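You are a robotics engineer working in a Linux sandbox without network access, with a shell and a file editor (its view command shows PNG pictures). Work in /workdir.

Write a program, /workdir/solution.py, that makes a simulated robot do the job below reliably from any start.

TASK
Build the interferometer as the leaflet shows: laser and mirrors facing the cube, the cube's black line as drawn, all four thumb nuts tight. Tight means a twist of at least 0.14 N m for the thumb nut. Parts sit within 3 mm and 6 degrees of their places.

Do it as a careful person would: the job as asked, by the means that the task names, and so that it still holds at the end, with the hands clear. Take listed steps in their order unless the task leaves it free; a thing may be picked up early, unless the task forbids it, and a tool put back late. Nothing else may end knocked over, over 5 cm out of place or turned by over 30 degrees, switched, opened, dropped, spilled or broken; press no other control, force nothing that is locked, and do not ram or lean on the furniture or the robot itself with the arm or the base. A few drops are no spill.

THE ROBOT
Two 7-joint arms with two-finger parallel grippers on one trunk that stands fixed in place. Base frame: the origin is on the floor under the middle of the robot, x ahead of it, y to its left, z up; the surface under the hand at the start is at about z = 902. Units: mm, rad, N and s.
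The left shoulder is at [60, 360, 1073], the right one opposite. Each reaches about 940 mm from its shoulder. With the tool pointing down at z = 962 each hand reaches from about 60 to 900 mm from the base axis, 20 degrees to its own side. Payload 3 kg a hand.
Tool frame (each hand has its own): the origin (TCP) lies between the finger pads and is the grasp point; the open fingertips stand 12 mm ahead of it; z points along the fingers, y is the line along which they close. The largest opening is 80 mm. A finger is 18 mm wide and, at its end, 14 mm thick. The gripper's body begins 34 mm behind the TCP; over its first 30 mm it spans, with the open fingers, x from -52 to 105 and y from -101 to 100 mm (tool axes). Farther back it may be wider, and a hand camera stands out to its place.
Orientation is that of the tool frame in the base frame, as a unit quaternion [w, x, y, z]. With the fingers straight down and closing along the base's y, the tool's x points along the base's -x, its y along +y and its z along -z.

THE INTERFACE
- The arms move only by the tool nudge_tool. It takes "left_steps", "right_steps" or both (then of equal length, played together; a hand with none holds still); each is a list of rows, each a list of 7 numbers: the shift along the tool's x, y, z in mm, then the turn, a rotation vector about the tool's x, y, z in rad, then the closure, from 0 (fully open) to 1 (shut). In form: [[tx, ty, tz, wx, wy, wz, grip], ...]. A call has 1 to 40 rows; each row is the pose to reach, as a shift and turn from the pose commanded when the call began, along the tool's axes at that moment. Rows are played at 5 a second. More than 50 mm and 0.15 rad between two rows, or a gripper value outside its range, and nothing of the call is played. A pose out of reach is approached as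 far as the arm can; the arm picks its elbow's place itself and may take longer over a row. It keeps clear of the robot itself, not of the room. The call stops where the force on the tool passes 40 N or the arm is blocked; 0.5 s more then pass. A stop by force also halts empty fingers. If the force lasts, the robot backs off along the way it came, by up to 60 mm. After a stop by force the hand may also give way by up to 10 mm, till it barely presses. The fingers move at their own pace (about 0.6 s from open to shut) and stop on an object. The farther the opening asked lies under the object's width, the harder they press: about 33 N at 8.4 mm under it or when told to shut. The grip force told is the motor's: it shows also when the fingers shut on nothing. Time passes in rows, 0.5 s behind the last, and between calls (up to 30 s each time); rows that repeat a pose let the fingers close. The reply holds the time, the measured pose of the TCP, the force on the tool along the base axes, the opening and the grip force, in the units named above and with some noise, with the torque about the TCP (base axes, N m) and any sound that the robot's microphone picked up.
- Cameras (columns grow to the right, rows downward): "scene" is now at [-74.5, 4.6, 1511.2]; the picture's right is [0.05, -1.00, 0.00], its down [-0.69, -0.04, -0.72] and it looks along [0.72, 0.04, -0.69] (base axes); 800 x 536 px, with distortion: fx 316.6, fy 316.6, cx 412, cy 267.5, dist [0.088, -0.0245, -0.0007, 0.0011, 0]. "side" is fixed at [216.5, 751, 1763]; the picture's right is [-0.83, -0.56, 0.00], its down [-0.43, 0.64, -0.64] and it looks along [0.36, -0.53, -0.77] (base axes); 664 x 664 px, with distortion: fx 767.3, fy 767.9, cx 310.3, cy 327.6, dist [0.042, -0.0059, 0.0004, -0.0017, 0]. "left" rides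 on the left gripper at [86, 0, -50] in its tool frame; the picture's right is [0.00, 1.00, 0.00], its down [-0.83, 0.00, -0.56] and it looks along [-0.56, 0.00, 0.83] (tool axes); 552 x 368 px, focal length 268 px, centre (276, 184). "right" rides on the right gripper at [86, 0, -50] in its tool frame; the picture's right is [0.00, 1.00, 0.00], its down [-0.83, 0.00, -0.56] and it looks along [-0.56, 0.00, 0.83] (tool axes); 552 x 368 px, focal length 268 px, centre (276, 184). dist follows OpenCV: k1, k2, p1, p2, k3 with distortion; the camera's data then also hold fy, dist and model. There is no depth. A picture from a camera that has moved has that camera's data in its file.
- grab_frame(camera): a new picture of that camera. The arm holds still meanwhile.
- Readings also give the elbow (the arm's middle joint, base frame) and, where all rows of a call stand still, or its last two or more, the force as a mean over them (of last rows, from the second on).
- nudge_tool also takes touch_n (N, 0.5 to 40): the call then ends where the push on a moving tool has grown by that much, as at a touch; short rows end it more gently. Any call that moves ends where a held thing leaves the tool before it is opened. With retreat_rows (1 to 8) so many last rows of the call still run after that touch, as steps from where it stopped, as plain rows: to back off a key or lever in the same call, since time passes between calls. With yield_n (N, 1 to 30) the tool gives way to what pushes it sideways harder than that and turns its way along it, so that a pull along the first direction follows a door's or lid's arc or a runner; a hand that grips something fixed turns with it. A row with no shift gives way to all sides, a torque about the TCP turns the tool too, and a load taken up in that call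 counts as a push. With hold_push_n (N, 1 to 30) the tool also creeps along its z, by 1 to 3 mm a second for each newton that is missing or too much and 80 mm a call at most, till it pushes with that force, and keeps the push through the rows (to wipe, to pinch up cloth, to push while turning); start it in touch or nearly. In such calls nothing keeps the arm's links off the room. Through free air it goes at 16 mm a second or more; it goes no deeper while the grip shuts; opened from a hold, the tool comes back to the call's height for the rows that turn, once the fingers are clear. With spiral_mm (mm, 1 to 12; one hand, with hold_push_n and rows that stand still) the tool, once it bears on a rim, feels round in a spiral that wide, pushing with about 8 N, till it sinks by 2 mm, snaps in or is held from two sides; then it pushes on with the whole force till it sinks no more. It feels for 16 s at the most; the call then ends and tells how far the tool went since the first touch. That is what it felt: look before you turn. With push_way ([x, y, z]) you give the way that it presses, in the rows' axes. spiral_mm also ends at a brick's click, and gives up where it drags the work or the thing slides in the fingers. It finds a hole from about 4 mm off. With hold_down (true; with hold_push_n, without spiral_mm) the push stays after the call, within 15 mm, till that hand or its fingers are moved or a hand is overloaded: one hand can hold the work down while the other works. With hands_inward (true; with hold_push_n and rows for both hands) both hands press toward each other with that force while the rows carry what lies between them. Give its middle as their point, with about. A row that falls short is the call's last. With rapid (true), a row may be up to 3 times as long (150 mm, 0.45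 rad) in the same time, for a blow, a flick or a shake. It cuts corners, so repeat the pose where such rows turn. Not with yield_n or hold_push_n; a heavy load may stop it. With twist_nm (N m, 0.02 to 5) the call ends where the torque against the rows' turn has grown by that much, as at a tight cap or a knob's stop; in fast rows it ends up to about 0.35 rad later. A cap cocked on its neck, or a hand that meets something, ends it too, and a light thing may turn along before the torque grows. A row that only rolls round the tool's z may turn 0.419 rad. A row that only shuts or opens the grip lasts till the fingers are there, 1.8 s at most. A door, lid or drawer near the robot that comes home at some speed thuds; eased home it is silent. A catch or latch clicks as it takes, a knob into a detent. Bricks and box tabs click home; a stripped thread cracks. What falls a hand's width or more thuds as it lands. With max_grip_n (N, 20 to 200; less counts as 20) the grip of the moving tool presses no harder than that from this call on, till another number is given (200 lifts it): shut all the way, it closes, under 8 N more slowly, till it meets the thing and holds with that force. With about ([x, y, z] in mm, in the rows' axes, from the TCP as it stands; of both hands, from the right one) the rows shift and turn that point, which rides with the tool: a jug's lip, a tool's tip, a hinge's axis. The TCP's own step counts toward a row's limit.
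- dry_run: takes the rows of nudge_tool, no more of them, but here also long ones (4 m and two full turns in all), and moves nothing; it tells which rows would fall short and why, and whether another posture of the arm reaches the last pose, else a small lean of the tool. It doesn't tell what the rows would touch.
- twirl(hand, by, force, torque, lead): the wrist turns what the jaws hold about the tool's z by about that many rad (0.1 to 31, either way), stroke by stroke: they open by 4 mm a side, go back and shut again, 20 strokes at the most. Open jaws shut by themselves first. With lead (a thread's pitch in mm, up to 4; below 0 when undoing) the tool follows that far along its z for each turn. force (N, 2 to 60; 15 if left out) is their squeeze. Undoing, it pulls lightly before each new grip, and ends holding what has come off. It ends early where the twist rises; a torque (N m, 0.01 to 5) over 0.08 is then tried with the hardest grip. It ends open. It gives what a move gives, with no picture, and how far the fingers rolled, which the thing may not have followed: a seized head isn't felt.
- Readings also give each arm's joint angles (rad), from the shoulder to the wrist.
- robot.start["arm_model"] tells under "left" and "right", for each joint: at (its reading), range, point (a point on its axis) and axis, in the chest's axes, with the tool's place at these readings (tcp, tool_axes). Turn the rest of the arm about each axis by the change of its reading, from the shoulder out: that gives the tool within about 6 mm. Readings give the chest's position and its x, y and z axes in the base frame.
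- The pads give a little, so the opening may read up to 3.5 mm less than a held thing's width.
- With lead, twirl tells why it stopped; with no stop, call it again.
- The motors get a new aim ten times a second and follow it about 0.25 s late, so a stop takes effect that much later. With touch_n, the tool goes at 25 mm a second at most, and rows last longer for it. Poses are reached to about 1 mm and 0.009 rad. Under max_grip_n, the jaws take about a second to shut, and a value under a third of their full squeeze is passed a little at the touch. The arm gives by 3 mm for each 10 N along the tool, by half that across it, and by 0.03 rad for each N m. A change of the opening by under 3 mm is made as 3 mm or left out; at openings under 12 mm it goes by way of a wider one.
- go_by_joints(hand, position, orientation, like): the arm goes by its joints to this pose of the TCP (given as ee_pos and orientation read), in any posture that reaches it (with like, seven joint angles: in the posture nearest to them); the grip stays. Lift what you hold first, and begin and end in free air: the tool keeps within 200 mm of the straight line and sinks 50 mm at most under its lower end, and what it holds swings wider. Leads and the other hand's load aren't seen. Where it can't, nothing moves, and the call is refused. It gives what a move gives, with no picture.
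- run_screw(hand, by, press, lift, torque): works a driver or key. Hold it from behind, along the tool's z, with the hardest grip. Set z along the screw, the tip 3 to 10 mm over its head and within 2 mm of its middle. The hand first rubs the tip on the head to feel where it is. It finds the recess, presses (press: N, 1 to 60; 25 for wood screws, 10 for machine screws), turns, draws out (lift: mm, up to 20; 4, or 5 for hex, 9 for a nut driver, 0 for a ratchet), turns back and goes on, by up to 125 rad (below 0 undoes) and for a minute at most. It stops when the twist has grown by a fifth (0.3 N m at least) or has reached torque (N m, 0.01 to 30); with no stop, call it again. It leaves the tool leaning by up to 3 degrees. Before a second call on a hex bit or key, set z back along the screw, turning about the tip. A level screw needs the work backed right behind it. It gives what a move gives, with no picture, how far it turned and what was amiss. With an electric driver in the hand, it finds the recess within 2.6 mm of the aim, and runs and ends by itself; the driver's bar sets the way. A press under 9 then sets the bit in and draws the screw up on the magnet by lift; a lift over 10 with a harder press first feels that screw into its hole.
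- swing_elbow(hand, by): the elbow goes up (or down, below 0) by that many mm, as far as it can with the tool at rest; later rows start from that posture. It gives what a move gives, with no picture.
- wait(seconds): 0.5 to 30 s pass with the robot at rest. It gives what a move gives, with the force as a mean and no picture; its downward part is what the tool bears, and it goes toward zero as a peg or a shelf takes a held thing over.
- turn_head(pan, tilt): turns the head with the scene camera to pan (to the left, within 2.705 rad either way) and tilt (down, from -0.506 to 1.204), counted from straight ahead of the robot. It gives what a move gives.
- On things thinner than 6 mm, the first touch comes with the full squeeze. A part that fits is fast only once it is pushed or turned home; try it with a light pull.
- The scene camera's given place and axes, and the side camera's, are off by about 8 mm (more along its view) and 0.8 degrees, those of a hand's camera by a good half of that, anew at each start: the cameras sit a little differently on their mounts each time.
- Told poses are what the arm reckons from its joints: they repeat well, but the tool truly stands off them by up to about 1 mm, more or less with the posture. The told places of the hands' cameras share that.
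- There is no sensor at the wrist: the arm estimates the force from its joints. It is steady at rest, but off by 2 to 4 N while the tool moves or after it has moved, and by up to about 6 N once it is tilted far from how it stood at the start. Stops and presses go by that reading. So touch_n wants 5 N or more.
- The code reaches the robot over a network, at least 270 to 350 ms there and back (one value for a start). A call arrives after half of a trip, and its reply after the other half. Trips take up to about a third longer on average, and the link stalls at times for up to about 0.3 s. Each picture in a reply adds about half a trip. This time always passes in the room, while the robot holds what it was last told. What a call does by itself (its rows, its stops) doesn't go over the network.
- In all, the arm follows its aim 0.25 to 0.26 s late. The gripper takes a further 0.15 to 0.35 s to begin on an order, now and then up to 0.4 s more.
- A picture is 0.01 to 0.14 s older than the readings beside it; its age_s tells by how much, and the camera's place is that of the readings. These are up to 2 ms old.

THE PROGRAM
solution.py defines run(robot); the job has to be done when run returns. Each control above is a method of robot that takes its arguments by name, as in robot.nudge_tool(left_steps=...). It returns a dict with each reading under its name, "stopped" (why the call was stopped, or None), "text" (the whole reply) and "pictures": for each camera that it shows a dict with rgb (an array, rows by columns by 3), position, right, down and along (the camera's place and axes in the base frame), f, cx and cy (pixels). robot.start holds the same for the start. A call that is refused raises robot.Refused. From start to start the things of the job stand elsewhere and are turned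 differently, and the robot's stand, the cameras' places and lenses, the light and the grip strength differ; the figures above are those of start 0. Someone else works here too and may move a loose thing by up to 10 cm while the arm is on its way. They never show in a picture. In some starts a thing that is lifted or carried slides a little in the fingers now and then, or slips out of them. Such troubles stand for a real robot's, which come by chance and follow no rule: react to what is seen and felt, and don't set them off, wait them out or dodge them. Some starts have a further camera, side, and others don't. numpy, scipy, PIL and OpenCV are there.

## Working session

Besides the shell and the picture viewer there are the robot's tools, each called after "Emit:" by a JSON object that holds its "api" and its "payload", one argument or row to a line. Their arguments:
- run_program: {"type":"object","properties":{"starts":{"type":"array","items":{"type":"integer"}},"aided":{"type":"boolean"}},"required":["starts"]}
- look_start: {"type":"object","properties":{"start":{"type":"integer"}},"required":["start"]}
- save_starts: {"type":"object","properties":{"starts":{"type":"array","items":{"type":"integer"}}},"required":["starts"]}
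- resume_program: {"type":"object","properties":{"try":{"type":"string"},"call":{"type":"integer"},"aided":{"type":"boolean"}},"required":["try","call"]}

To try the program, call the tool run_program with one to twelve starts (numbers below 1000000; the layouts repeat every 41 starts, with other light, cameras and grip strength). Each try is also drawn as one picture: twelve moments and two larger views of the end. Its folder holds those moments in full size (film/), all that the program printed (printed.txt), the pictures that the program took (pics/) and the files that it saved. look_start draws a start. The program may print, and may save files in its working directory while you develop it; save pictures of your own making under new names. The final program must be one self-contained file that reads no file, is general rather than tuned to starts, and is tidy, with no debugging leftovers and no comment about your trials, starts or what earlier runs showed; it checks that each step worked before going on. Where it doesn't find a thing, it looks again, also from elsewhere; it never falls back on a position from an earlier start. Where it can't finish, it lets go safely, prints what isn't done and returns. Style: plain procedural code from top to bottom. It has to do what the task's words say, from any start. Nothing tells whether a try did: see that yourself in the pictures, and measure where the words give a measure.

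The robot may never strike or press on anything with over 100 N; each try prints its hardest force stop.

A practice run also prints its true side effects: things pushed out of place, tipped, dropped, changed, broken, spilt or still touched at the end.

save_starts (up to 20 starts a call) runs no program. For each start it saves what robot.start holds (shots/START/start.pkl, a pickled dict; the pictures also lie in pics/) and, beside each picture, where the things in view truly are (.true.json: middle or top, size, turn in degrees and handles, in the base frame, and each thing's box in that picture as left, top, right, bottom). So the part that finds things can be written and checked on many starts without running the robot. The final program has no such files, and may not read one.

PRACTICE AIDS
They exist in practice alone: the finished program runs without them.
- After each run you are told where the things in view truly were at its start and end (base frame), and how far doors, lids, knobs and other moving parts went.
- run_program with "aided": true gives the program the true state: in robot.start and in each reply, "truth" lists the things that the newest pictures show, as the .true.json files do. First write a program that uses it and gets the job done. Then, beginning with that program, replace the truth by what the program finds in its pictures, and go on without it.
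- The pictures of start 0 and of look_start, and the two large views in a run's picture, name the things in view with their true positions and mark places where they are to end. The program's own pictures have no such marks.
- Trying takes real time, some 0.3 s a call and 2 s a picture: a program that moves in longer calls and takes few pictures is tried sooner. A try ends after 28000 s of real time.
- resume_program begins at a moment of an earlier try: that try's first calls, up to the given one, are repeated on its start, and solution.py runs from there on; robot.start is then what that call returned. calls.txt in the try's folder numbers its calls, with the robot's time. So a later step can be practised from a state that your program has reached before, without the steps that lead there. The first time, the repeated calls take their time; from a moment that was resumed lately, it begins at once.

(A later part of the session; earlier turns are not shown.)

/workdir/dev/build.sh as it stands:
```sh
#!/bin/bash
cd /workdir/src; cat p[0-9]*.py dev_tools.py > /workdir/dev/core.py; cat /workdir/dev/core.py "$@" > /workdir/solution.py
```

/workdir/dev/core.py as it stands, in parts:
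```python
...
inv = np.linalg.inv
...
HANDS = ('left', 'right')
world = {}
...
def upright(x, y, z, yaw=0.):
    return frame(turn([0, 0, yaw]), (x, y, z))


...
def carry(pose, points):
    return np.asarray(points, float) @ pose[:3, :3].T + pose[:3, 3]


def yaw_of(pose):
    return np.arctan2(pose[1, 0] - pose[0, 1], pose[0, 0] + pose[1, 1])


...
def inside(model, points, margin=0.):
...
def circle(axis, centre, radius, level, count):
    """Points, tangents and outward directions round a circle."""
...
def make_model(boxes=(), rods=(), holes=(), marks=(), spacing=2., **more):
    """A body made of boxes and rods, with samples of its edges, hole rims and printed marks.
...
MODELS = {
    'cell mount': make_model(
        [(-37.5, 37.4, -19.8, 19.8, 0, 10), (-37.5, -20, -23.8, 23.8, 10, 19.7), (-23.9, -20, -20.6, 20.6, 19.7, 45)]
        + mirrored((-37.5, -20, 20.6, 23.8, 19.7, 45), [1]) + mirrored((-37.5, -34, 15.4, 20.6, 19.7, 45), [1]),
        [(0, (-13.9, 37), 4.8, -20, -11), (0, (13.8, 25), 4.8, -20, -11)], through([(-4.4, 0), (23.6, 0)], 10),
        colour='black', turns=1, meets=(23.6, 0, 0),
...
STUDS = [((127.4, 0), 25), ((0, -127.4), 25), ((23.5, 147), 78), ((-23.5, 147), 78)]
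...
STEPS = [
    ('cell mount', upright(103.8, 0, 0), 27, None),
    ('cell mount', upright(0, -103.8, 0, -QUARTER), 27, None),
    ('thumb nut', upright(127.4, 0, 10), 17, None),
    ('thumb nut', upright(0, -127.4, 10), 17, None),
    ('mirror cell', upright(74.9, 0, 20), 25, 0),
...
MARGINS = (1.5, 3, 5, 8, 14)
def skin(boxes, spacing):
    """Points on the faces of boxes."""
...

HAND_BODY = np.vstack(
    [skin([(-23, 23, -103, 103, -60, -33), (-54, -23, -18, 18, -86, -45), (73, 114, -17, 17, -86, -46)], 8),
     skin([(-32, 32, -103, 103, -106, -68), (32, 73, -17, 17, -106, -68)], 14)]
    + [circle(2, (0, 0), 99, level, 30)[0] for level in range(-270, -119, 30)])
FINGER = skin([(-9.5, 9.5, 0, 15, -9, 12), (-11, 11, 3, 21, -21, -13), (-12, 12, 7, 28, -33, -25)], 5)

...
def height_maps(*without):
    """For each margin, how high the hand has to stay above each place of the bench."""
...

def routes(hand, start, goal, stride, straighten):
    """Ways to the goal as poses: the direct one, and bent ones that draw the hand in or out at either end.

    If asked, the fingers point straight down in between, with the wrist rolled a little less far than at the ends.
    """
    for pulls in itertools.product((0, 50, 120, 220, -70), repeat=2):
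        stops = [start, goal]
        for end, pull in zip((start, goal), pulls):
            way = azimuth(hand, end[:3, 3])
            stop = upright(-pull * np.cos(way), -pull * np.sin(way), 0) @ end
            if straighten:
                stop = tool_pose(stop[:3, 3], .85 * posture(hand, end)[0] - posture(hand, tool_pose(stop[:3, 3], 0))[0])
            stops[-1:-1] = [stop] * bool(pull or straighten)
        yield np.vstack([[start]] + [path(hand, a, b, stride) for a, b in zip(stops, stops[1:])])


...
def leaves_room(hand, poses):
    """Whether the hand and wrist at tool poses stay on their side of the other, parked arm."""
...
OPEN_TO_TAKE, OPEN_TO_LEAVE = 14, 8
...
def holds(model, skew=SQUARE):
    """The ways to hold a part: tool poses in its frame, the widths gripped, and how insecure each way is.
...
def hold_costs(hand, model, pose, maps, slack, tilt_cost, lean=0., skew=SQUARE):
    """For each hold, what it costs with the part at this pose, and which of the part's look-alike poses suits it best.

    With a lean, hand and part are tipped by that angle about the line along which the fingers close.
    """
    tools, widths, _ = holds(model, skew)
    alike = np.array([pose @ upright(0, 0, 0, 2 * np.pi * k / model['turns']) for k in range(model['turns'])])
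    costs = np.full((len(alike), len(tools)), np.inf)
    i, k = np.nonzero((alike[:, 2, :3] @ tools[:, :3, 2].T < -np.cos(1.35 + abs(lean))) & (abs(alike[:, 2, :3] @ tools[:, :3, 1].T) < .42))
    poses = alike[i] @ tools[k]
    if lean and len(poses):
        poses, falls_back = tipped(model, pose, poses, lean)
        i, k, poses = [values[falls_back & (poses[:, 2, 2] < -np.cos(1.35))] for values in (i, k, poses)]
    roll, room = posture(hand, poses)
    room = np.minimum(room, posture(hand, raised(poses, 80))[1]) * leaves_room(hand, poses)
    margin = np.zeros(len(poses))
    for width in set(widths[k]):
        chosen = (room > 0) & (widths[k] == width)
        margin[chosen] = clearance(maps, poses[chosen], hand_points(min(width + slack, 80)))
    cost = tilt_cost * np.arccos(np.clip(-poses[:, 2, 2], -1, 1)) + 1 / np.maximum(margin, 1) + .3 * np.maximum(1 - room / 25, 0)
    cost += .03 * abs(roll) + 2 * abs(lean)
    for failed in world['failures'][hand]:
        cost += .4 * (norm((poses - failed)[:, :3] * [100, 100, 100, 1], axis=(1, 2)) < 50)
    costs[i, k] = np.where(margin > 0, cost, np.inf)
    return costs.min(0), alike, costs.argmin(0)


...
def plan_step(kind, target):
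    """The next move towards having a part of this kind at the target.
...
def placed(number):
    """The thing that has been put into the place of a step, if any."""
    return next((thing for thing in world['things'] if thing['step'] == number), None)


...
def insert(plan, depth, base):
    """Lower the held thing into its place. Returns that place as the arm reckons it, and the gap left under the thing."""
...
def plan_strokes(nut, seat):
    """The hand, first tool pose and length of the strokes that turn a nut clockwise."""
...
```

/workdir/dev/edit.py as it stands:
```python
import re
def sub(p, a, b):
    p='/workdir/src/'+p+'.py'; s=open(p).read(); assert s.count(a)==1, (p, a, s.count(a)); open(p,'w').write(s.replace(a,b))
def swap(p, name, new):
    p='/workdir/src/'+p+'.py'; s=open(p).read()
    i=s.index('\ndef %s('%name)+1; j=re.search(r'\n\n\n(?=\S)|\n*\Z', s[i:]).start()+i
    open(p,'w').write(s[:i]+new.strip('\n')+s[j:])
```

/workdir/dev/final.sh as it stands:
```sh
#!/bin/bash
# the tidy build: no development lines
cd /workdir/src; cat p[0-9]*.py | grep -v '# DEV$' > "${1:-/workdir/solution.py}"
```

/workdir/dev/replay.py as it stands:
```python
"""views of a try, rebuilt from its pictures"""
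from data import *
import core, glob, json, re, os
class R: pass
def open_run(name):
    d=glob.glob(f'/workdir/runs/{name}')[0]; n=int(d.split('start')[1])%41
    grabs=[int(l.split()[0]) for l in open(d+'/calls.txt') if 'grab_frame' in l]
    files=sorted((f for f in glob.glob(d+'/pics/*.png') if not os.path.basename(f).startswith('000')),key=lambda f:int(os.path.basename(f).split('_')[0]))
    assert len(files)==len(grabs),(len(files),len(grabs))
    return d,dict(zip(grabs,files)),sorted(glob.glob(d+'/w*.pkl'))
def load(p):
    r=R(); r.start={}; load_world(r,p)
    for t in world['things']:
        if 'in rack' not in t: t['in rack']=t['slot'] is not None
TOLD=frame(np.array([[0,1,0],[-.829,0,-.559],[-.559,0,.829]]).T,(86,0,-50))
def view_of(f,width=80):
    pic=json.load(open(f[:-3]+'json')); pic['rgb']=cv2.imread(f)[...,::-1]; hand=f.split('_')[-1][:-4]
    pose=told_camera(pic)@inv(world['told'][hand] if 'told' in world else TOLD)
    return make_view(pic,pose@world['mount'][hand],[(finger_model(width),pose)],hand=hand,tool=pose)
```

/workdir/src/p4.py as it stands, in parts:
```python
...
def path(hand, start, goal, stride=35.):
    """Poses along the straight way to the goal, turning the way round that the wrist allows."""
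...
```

```bash
cd /tmp/w; cp -r /workdir/src /tmp/w/src_025; cat > e1.py <<'E'
import sys; sys.path.insert(0,'/workdir/dev')
from edit import *
sub('p5','''HAND_BODY = np.vstack(
    [skin([(-23, 23, -103, 103, -60, -33), (-54, -23, -18, 18, -86, -45), (73, 114, -17, 17, -86, -46)], 8),
     skin([(-32, 32, -103, 103, -106, -68), (32, 73, -17, 17, -106, -68)], 14)]
    + [circle(2, (0, 0), 99, level, 30)[0] for level in range(-270, -119, 30)])
''','''HAND_FRONT = [(-23, 23, -103, 103, -60, -33), (-54, -23, -18, 18, -86, -45), (73, 114, -17, 17, -86, -46)]
HAND_BACK = [(-32, 32, -103, 103, -106, -68), (32, 73, -17, 17, -106, -68)]
HAND = make_model(HAND_FRONT + HAND_BACK, [(2, (0, 0), 99, -270, -106)], spacing=100.)
HAND_BODY = np.vstack([skin(HAND_FRONT, 8), skin(HAND_BACK, 14)]
                      + [circle(2, (0, 0), 99, level, 30)[0] for level in range(-270, -119, 30)])
''')
sub('p5','''def routes(hand''','''def clears_studs(poses):
    """Whether hand and wrist at tool poses keep off the studs, which are thin enough to pass between sample points."""
    tops = carry(world['plate'], [(*stud, top + 2) for stud, top in STUDS])
    local = (tops - poses[:, None, :3, 3]) @ poses[:, :3, :3]
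    return ~inside(HAND, local.reshape(-1, 3), MARGINS[0]).reshape(-1, len(tops)).any(1)


def routes(hand''')
sub('p6','''* leaves_room(hand, poses)
''','''* leaves_room(hand, poses) * clears_studs(poses)
''')
E
python3 e1.py; /workdir/dev/build.sh; cat > /workdir/dev/t31.py <<'E'
"""do plans change with the stud test?"""
from replay import *
import sys
real=core.clears_studs
for f in sorted(glob.glob('/workdir/runs/025_start4[134]/w*.pkl')+glob.glob('/workdir/runs/024_start1[0-3]/w*.pkl')):
    number=int(f.split('_')[-1][:-4]); load(f)
    if placed(number) or number not in (6,7,8,9,10,13,14,15): continue
    kind,place,*_=STEPS[number]
    if not any(t['kind']==kind and t['pose'] is not None and t['step'] is None for t in world['things']): continue
    out=[]
    for fn in (lambda p: np.ones(len(p),bool), real):
        core.clears_studs=fn
        try: p=plan_step(kind,world['plate']@place)
        except LookupError: p=None
        out.append(p and (p['hand'],p['final'],round(float(p['cost']),2),float(p['width']),int(np.degrees(np.arccos(-(p['end']@p['hold'])[2,2])))))
        if p is None: load(f)
    print(f[14:],kind,out[0],'SAME' if out[0]==out[1] else out[1],flush=True)
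E
time python3 /workdir/dev/t31.py
```

```text
024_start10/w0320_6.pkl prism table ('left', False, 2.69, 33.0, 7) SAME
024_start10/w0338_6.pkl prism table ('left', True, 2.08, 33.0, 37) SAME
024_start10/w0362_7.pkl splitter cube ('left', True, 0.54, 25.4, 0) SAME
024_start10/w0389_8.pkl laser riser ('left', True, 0.81, 59.0, 0) SAME
024_start10/w0411_9.pkl laser head ('left', True, 0.83, 28.0, 7) SAME
024_start10/w0435_10.pkl clamp bridge ('left', True, 0.33, 62.0, 0) SAME
024_start10/w0618_13.pkl lens holder ('left', True, 0.7, 48.0, 7) SAME
024_start10/w0650_14.pkl lens cell ('right', True, 0.44, 9.0, 0) SAME
024_start10/w0673_15.pkl viewing screen ('left', True, 1.07, 4.0, 14) SAME
024_start11/w0318_6.pkl prism table ('left', True, 2.73, 33.0, 30) SAME
024_start11/w0344_7.pkl splitter cube ('left', True, 0.48, 25.4, 0) SAME
024_start11/w0378_8.pkl laser riser ('left', True, 0.81, 59.0, 0) SAME
024_start11/w0401_9.pkl laser head ('left', True, 0.78, 28.0, 0) SAME
024_start11/w0445_10.pkl clamp bridge ('left', True, 0.35, 62.0, 0) SAME
024_start11/w0643_13.pkl lens holder ('left', True, 0.7, 48.0, 7) SAME
024_start11/w0668_14.pkl lens cell ('right', True, 0.44, 9.0, 0) SAME
024_start11/w0697_15.pkl viewing screen ('left', True, 0.69, 4.0, 7) SAME
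024_start12/w0350_6.pkl prism table ('left', True, 1.93, 33.0, 37) SAME
024_start12/w0375_7.pkl splitter cube ('left', True, 0.48, 25.4, 0) SAME
024_start12/w0398_8.pkl laser riser ('left', True, 0.86, 59.0, 0) SAME
024_start12/w0422_9.pkl laser head ('left', True, 0.75, 28.0, 0) SAME
024_start12/w0451_10.pkl clamp bridge ('left', False, 2.15, 18.0, 30) SAME
024_start12/w0467_10.pkl clamp bridge ('left', True, 0.3, 62.0, 0) SAME
024_start12/w0650_13.pkl lens holder ('left', True, 0.67, 48.0, 7) SAME
024_start12/w0695_14.pkl lens cell ('right', True, 0.43, 9.0, 0) SAME
024_start12/w0726_15.pkl viewing screen ('left', True, 0.37, 4.0, 0) SAME
024_start13/w0369_6.pkl prism table ('left', False, 2.3, 33.0, 0) SAME
024_start13/w0387_6.pkl prism table ('right', True, 2.06, 33.0, 37) SAME
024_start13/w0416_7.pkl splitter cube ('left', True, 0.67, 25.4, 0) SAME
024_start13/w0439_8.pkl laser riser ('left', True, 0.87, 59.0, 0) SAME
024_start13/w0467_9.pkl laser head ('left', True, 0.87, 28.0, 7) SAME
024_start13/w0493_10.pkl clamp bridge ('left', True, 0.35, 62.0, 0) SAME
024_start13/w0747_13.pkl lens holder ('left', True, 0.71, 48.0, 7) SAME
024_start13/w0774_14.pkl lens cell ('right', True, 0.44, 9.0, 0) SAME
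024_start13/w0798_15.pkl viewing screen ('left', True, 0.39, 4.0, 0) SAME
025_start41/w0426_6.pkl prism table ('left', True, 2.12, 33.0, 37) SAME
025_start41/w0488_6.pkl prism table ('right', True, 2.39, 54.0, 52) ('right', False, 3.6, 54.0, 52)
025_start41/w0532_6.pkl prism table ('right', True, 2.2, 33.0, 37) SAME
025_start41/w0554_7.pkl splitter cube ('left', True, 0.44, 25.4, 0) SAME
025_start41/w0578_8.pkl laser riser ('left', True, 0.83, 59.0, 0) SAME
025_start41/w0610_9.pkl laser head ('left', True, 0.82, 28.0, 0) SAME
025_start41/w0635_10.pkl clamp bridge ('left', True, 0.32, 62.0, 0) SAME
025_start41/w0820_13.pkl lens holder ('left', True, 0.69, 48.0, 7) SAME
025_start41/w0850_14.pkl lens cell ('right', True, 0.44, 9.0, 0) SAME
025_start41/w0877_15.pkl viewing screen ('left', True, 0.43, 4.0, 0) SAME
025_start43/w0338_6.pkl prism table ('right', True, 2.19, 33.0, 37) SAME
025_start43/w0365_7.pkl splitter cube ('left', True, 0.75, 25.4, 0) SAME
025_start43/w0391_8.pkl laser riser ('left', True, 0.84, 59.0, 0) SAME
025_start43/w0413_9.pkl laser head ('left', True, 0.81, 28.0, 7) SAME
025_start43/w0433_10.pkl clamp bridge ('left', True, 0.31, 62.0, 0) SAME
025_start43/w0672_13.pkl lens holder ('right', True, 0.36, 48.0, 0) SAME
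025_start43/w0692_14.pkl lens cell ('right', True, 0.44, 9.0, 0) SAME
025_start43/w0717_15.pkl viewing screen ('left', True, 0.39, 4.0, 0) SAME
025_start44/w0416_6.pkl prism table ('right', True, 2.13, 33.0, 37) SAME
025_start44/w0441_7.pkl splitter cube ('left', True, 0.47, 25.4, 0) SAME
025_start44/w0474_8.pkl laser riser ('left', True, 0.83, 59.0, 0) SAME
025_start44/w0505_9.pkl laser head ('left', True, 0.79, 28.0, 0) SAME
025_start44/w0528_10.pkl clamp bridge ('left', True, 0.54, 62.0, 0) SAME
025_start44/w0810_13.pkl lens holder ('left', True, 0.7, 48.0, 7) SAME
025_start44/w0834_14.pkl lens cell ('right', True, 0.86, 9.0, 7) SAME
025_start44/w0869_15.pkl viewing screen ('left', True, 0.4, 4.0, 0) SAME
real	1m44.219s
user	2m12.254s
sys	0m1.052s
```

```bash
cd /tmp/w; cat > /workdir/dev/t32.py <<'E'
"""are all targets reachable at all plate places?"""
from replay import *
import sys
f='/workdir/runs/025_start43/w0338_6.pkl'
P=[]
for g in sorted(glob.glob('/workdir/runs/02[45]_start*')):
    w=pickle.load(open(sorted(glob.glob(g+'/w*.pkl'))[0],'rb')); P.append(np.r_[w['plate'][:3,3],np.degrees(yaw_of(w['plate'])),w['arms']['left'][0]])
P=np.array(P); print(P.round(0)); 
for x,y in itertools.product((575,635,700),(-150,-37,13,125)):
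    load(f); old=world['plate']; new=upright(x,y,old[2,3]); world['leaflet']=new@inv(old)@world['leaflet']; world['plate']=new
    world['rack']=None; world['things']=[]; world['failures']={h:[] for h in HANDS}; row=[]
    for n,(kind,place,depth,base) in enumerate(STEPS):
        m=MODELS[kind]; t=dict(kind=kind,model=m,pose=new@place,step=n); maps=height_maps()
        tools,widths,insecure=holds(m)
        c=[(hold_costs(h,m,new@place,maps,OPEN_TO_LEAVE,1.5)[0]+insecure).min() for h in HANDS]
        s=f'{min(c):.1f}'
        world['things'].append(t)
        if kind=='thumb nut':
            h,st,L=plan_strokes(t,new@place); s+=f'({h and h[0]} {L:.1f} {np.degrees(np.arccos(-st[2,2])) if h else -1:.0f})'
        row.append(s)
    print(x,y,*row,flush=True)
E
time python3 /workdir/dev/t32.py
```

```text
[[ 635.  -87.  911.    0.   60.  360. 1073.]
 [ 585.  -37.  911.    0.   60.  360. 1073.]
 [ 585.   13.  912.    0.   60.  360. 1073.]
 [ 584. -137.  913.   -0.   60.  360. 1073.]
 [ 584.   63.  912.    0.   60.  360. 1073.]
 [ 584.  -36.  912.    0.   60.  360. 1073.]
 [ 685.  -88.  914.    0.   60.  360. 1073.]
 [ 585.   63.  913.    0.   60.  360. 1073.]
 [ 685.  -37.  913.    0.   60.  360. 1073.]
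 [ 633.   13.  913.    0.   60.  360. 1073.]
 [ 684.   13.  912.    0.   60.  360. 1073.]
 [ 585.  -38.  912.   -0.   60.  360. 1073.]
 [ 585.   63.  912.    0.   60.  360. 1073.]
 [ 635.  -37.  912.   -0.   60.  360. 1073.]
 [ 585.   62.  911.    0.   60.  360. 1073.]
 [ 634.   13.  912.    0.   60.  360. 1073.]
 [ 635.  -87.  912.   -0.   60.  360. 1073.]
 [ 585.   13.  912.   -0.   60.  360. 1073.]
 [ 635.  -88.  912.    0.   60.  360. 1073.]
 [ 686.   63.  903.    0.   60.  360. 1073.]
 [ 634.  113.  912.   -0.   60.  360. 1073.]
 [ 585.  -37.  912.    0.   60.  360. 1073.]
 [ 585.  -37.  911.   -0.   60.  360. 1073.]
 [ 635.  113.  912.    0.   60.  360. 1073.]]
575 -150 0.5 0.5 0.5(r 1.6 0) 0.5(r 1.7 0) 0.3 0.3 1.5 0.3 0.7 0.6 0.2 0.5(l 2.4 0) 0.5(r 2.3 0) 0.2 0.3 0.3
575 -37 0.5 0.5 0.5(r 1.6 0) 0.5(l 1.7 0) 0.3 0.3 1.7 0.3 0.7 0.6 0.2 0.5(r 2.4 0) 0.5(r 2.2 0) 0.2 0.3 0.3
575 13 0.5 0.5 0.5(r 1.6 0) 0.5(l 1.7 0) 0.3 0.3 1.7 0.3 0.7 0.6 0.2 0.5(l 2.4 0) 0.5(r 2.2 0) 0.2 0.3 0.3
575 125 0.7 0.5 0.9(l 1.6 0) 0.5(l 1.7 0) 0.4 0.3 1.5 0.3 0.7 0.6 0.2 0.5(l 2.4 0) 0.5(l 2.3 0) 0.2 0.3 0.3
635 -150 0.5 0.5 0.5(r 1.6 0) 0.5(r 1.7 0) 0.3 0.3 1.5 0.4 0.7 0.6 0.2 0.5(l 2.4 0) 0.5(r 2.3 0) 0.2 0.3 0.3
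635 -37 0.6 0.5 0.7(r 1.6 0) 0.5(r 1.7 0) 0.3 0.3 1.7 0.3 0.7 0.6 0.2 0.5(l 2.4 0) 0.5(r 2.3 0) 0.2 0.3 0.3
635 13 0.6 0.5 0.7(l 1.6 0) 0.5(l 1.7 0) 0.3 0.3 1.7 0.3 0.7 0.6 0.2 0.5(l 2.4 0) 0.5(r 2.2 0) 0.2 0.3 0.3
635 125 0.5 0.5 0.5(l 1.6 0) 0.5(l 1.7 0) 0.3 0.3 1.6 0.3 0.7 0.6 0.2 0.5(l 2.4 0) 0.5(l 2.3 0) 0.5 0.3 0.3
700 -150 0.6 0.5 0.8(r 1.4 6) 0.5(r 1.7 0) 0.3 0.3 1.5 0.4 0.7 0.6 0.2 0.6(r 2.4 0) 0.5(r 2.3 0) 0.2 0.3 0.3
700 -37 0.8 0.5 1.1(r 0.9 17) 0.5(r 1.7 0) 0.8 0.3 1.7 0.4 0.7 0.6 0.2 0.5(l 2.4 0) 0.5(l 2.3 0) 0.2 0.3 0.3
700 13 0.9 0.5 1.2(l 0.6 17) 0.5(r 1.7 0) 0.9 0.3 1.8 0.4 0.7 0.6 0.2 0.5(l 2.4 0) 0.5(l 2.3 0) 0.4 0.3 0.3
700 125 0.6 0.5 0.9(l 1.1 6) 0.5(l 1.7 0) 0.3 0.3 1.6 0.4 0.7 0.6 0.2 0.5(l 2.4 0) 0.5(l 2.3 0) 0.5 0.3 0.3
real	2m7.270s
user	2m5.429s
sys	0m0.709s
```

```bash
cd /workdir; dev/final.sh /tmp/w/final.py; python3 dev/lint.py /tmp/w/final.py; for f in src/p[0-9].py; do grep -v '# DEV$' $f | awk -v f=$f 'length>120{print f": "$0}'; done
```

```text
unused top ['run']
visible_edges unused [] undefined [] shadows ['opening']
spread unused [] undefined [] shadows ['shift']
path unused [] undefined [] shadows ['shift']
loose_body unused [] undefined [] shadows ['shift']
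search unused [] undefined [] shadows ['shift']
settle unused ['attempt'] undefined [] shadows []
sight_target unused [] undefined [] shadows ['placed']
insert unused ['reply'] undefined [] shadows []
src/p2.py:                       colour=colour, turns=turns, marked=True, grips=[(0, body[:4] + (38, 54)), (0, body[:4] + (0, 4)), (1, body)])
src/p2.py:         [CUBE], marks=[((-11 + side, -11 - side, 25.4), (11 + side, 11 - side, 25.4), UP, FLAT) for side in (-1.05, 1.05)],
src/p2.py:     'red': [(-9, 9), (.62, 9), (-.2, .42)], 'orange': [(-9, 9), (.42, .85), (.45, 9)], 'brass': [(-9, 9), (.05, .4), (.4, 9)],
src/p2.py:     'green': [(-9, 9), (-9, -.3), (.1, 9)], 'blue': [(-9, 9), (-9, -.15), (-9, -.22)], 'black': [(-9, 0), (-.25, .3), (-.25, .35)],
src/p3.py:     return dict(rgb=rgb, image=grey + .7 * (image - grey), camera=camera, f=f, centre=centre, screens=list(screens), **more)
src/p3.py:     keep = np.where(sort == CONVEX, np.maximum(face1, face2) > .05, (np.minimum(face1, face2) > .15) | (sort == OUTLINE))
src/p3.py:                 [view['camera'] @ twist_to_frame(state[-1]) @ twist_to_frame(x) for view, x in zip(views, state[count:])])
src/p3.py:                 weight = strength ** 2 / (strength ** 2 + 36) / (1 + (miss / tolerance) ** 2) ** 1.5 / (2 * tolerance) ** 2
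src/p3.py:     return dict(poses=poses, cameras=cameras, mount=twist_to_frame(state[-1]), seen=seen, support=matched / np.maximum(seen, 20))
src/p4.py:     spine = [elbow + 55 * axes[3], elbow - 55 * axes[3], places[2], (shoulder + places[2]) / 2, *np.linspace(elbow, wrist, 7)]
src/p4.py:             command('go_by_joints', hand=hand, position=here[:3, 3].tolist(), orientation=[w, x, y, z], like=following.tolist())
src/p5.py:         row, column = [np.clip(moved[:, k] - int(MAP_CORNER[k]) + .5, 0, MAP_SIZE[k] - 1).astype(np.int32) for k in (0, 1)]
src/p5.py:     built = np.reshape([thing['pose'][:2, 3] for thing in world['things'] if load and thing['step'] is not None], (-1, 2))
src/p6.py:     """Places for the middle of the pads: all over a grip, and where the fingertips just clear the ground on any side."""
src/p6.py:             hand, pads = hand_points(width + 2) @ rotation.T, [PAD * [1, way * (thickness / 2 - 2), 1] @ rotation.T for way in (1, -1)]
src/p6.py:                 near = hand[norm(hand + origin - model['middle'], axis=1) < model['radius'] + 1] if contact > .1 else None
src/p6.py:         model['holds', skew] = [np.array([row[k] for row in found]).reshape(shape) for k, shape in enumerate([(-1, 4, 4), -1, -1])]
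src/p6.py:     i, k = np.nonzero((alike[:, 2, :3] @ tools[:, :3, 2].T < -np.cos(1.35 + abs(lean))) & (abs(alike[:, 2, :3] @ tools[:, :3, 1].T) < .42))
src/p6.py:     cost = tilt_cost * np.arccos(np.clip(-poses[:, 2, 2], -1, 1)) + 1 / np.maximum(margin, 1) + .3 * np.maximum(1 - room / 25, 0)
src/p6.py:     crowding = sum(clearance(maps, poses, circle(2, (0, 0), radius, 16, 40)[0]) < MARGINS[-1] for radius in (60, 85, 110))
src/p6.py:     for wish in [near] + list(carry(world['plate'], [(-200, 25, 0), (-100, 300, 0), (-100, -250, 0), (-150, 170, 0), (-150, -120, 0)])):
src/p6.py:     ends = [(hand, None, 0., hold_costs(hand, model, target, maps, OPEN_TO_LEAVE, 1.5)) for hand in HANDS if target is not None]
src/p6.py:         onward = {hand: np.min([leaving[0] + to_go[n] for by, n, _, leaving in ends if by == hand] + [insecure + np.inf], 0) for hand in HANDS}
src/p6.py:     return min(hold_costs(hand, thing['model'], thing['pose'], maps, OPEN_TO_TAKE, .5, skew=skew)[0].min(initial=99) for hand in HANDS for skew in skews)
src/p6.py:                 for other in sorted(near, key=lambda other: taking_cost(thing, skews, [other]) + norm((thing['pose'] - other['pose'])[:2, 3]) / 100):
src/p6.py:             if posture(hand, raised(goal, 80))[1] > 0 and clearance(maps, goal, hand_points(plan['width'] + OPEN_TO_LEAVE))[0]:
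src/p6.py:                 options.append((norm(goal - tool(hand)) + 300 * (1 - end[2, 2]) + 30 * abs(posture(hand, goal)[0]), end))
src/p6.py:     return dict(plan, final=False, lean=0., end=min(options, key=lambda option: option[0])[1] if options else plan['start'])
src/p7.py:     return np.stack([np.log(rgb.mean(-1) + 4), logs[..., 0] - logs[..., 1], logs[..., 1] - logs[..., 2]], -1).astype(np.float32)
src/p7.py:     plain &= ~within(np.add(LEAFLET_AREA, [-9, 25, -6, 6]), *np.moveaxis(carry(inv(world['leaflet']), points), 2, 0)[:2])
src/p7.py:             if (hull.equations[:, :3] @ foot + hull.equations[:, 3]).max() < 1e-6 and np.inner(alike, downs).max() < .98:
src/p7.py:     shown = [view for view in views if unhidden(view, place + grid([-15, 15], [-15, 15], [15]).reshape(-1, 3)).sum() > 2]
src/p7.py:             if len(parents) < 100 * width and all(norm((pose - other)[:3] * [1, 1, 1, .03]) > width for other in parents):
src/p7.py:             child = pose @ frame(EYE, model['middle']) @ frame(turn(dice.normal(0, width, 3))) @ frame(EYE, -model['middle'])
src/p7.py:             tries.append((scores.max(), frame(EYE, shift) @ pose if leaning else resting(model, pose[:3, :3], place + shift)))
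src/p7.py:                     offset, strength = match_edges(view, *edge_pixels(rows, inv(view['camera']) @ pose @ flip, view), rows[:, 12] == LINE, 2)
src/p7.py:     filled = make_model([RACK_BOX] + [(cell['slot'] - 4.5, cell['slot'] + 4.5, -20, 20, 20, 58) for cell in cells], spacing=3.)
src/p7.py:     """Give up a thing's pose. If it is a cell in the rack, the rack and the other cells in it have to be found anew too."""
src/p7.py:         other.update({'pose': None, 'held': None, 'step': None, 'sought': False, 'last place': np.r_[place[:2], world['plate'][2, 3]]})
src/p7.py:             result = fit([loose_body(model, pose, 2.)], nearest_views(views, carry(pose, model['middle']) + 20 * UP), (3, 2), surroundings(thing))
src/p7.py:                 result = fit([loose_body(model, raised(seat, height), 2., 3., tilt)], aligned, (6, 4, 3, 2), surroundings(), STEADY)
src/p7.py:                 guesses.append((result['support'][0] * min(.4 + share, 1) - .3 * tilt, result['poses'][0], aligned, in_rack))
src/p7.py:     """Find the missing things that are standing, lying or leaning at the blobs. Returns the doubtful guesses, best first."""
src/p7.py:                 score, pose = search(model, place, near, [EYE] if manner == 'standing' else rests(model), surroundings(), manner == 'leaning')
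src/p7.py:                     guesses.append(dict(score=score + min(.15 * (strength - 1.5), .05), kind=kind, pose=pose, views=near, blob=blob))
src/p7.py:     promise = [max([guess['score'] for guess in doubtful if guess['blob'] is blob], default=0) + .1 * blob[0] for blob in blobs]
src/p7.py:     blobs = [blobs[k] for k in np.argsort(promise)[:-4:-1] if blobs[k][0] > .8] + [(1.3, place, dict.fromkeys(COLOURS, 1.))]
src/p8.py:                   'chest': frame(np.transpose(start['chest axes']), start['chest position']), 'closure': dict.fromkeys(HANDS, 0.),
src/p8.py:         world['things'].append({'kind': kind, 'model': MODELS[kind], 'slot': slot, 'in rack': slot is not None, 'tight': False})
src/p8.py:         close = [view for distance, yaw in ((240, -1.2), (240, 1.2), (330, 0)) for view in look(hand, place, distance, yaw)]
src/p8.py:     """Fit a held thing to a view from its own hand. Returns the share of its edges that match, and its pose in the tool."""
src/p8.py:     free = clearance(height_maps(), [raised(tool(hand) @ thing['held'], lift) for lift in lifts], thing['model']['edges'][:, :3]) > 0
src/p8.py:     bodies = [(PLATE, world['plate'], world['plate'], FIXED)] + [loose_body(thing['model'], thing['pose'], .4, .1, .003) for thing in placed]
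src/p8.py:     views = [dict(view, screens=view['screens'] + [(thing['model'], view['tool'] @ thing['held']) for thing in load]) for view in views]
src/p8.py:     """Lower the held thing into its place. Returns that place as the arm reckons it, and the gap left under the thing."""
src/p8.py:         reply = command('nudge_tool', **{hand + '_steps': [[0.] * 6 + [1.]] * 2}, hold_push_n=8., spiral_mm=3., push_way=(-tool(hand)[2, :3]).tolist())
src/p8.py:     result = fit(bodies + [(PLATE, world['plate'], world['plate'], FIXED)], views, (4, 3, 2, 2), mount=spread(.8, .8, .002, .002))
```

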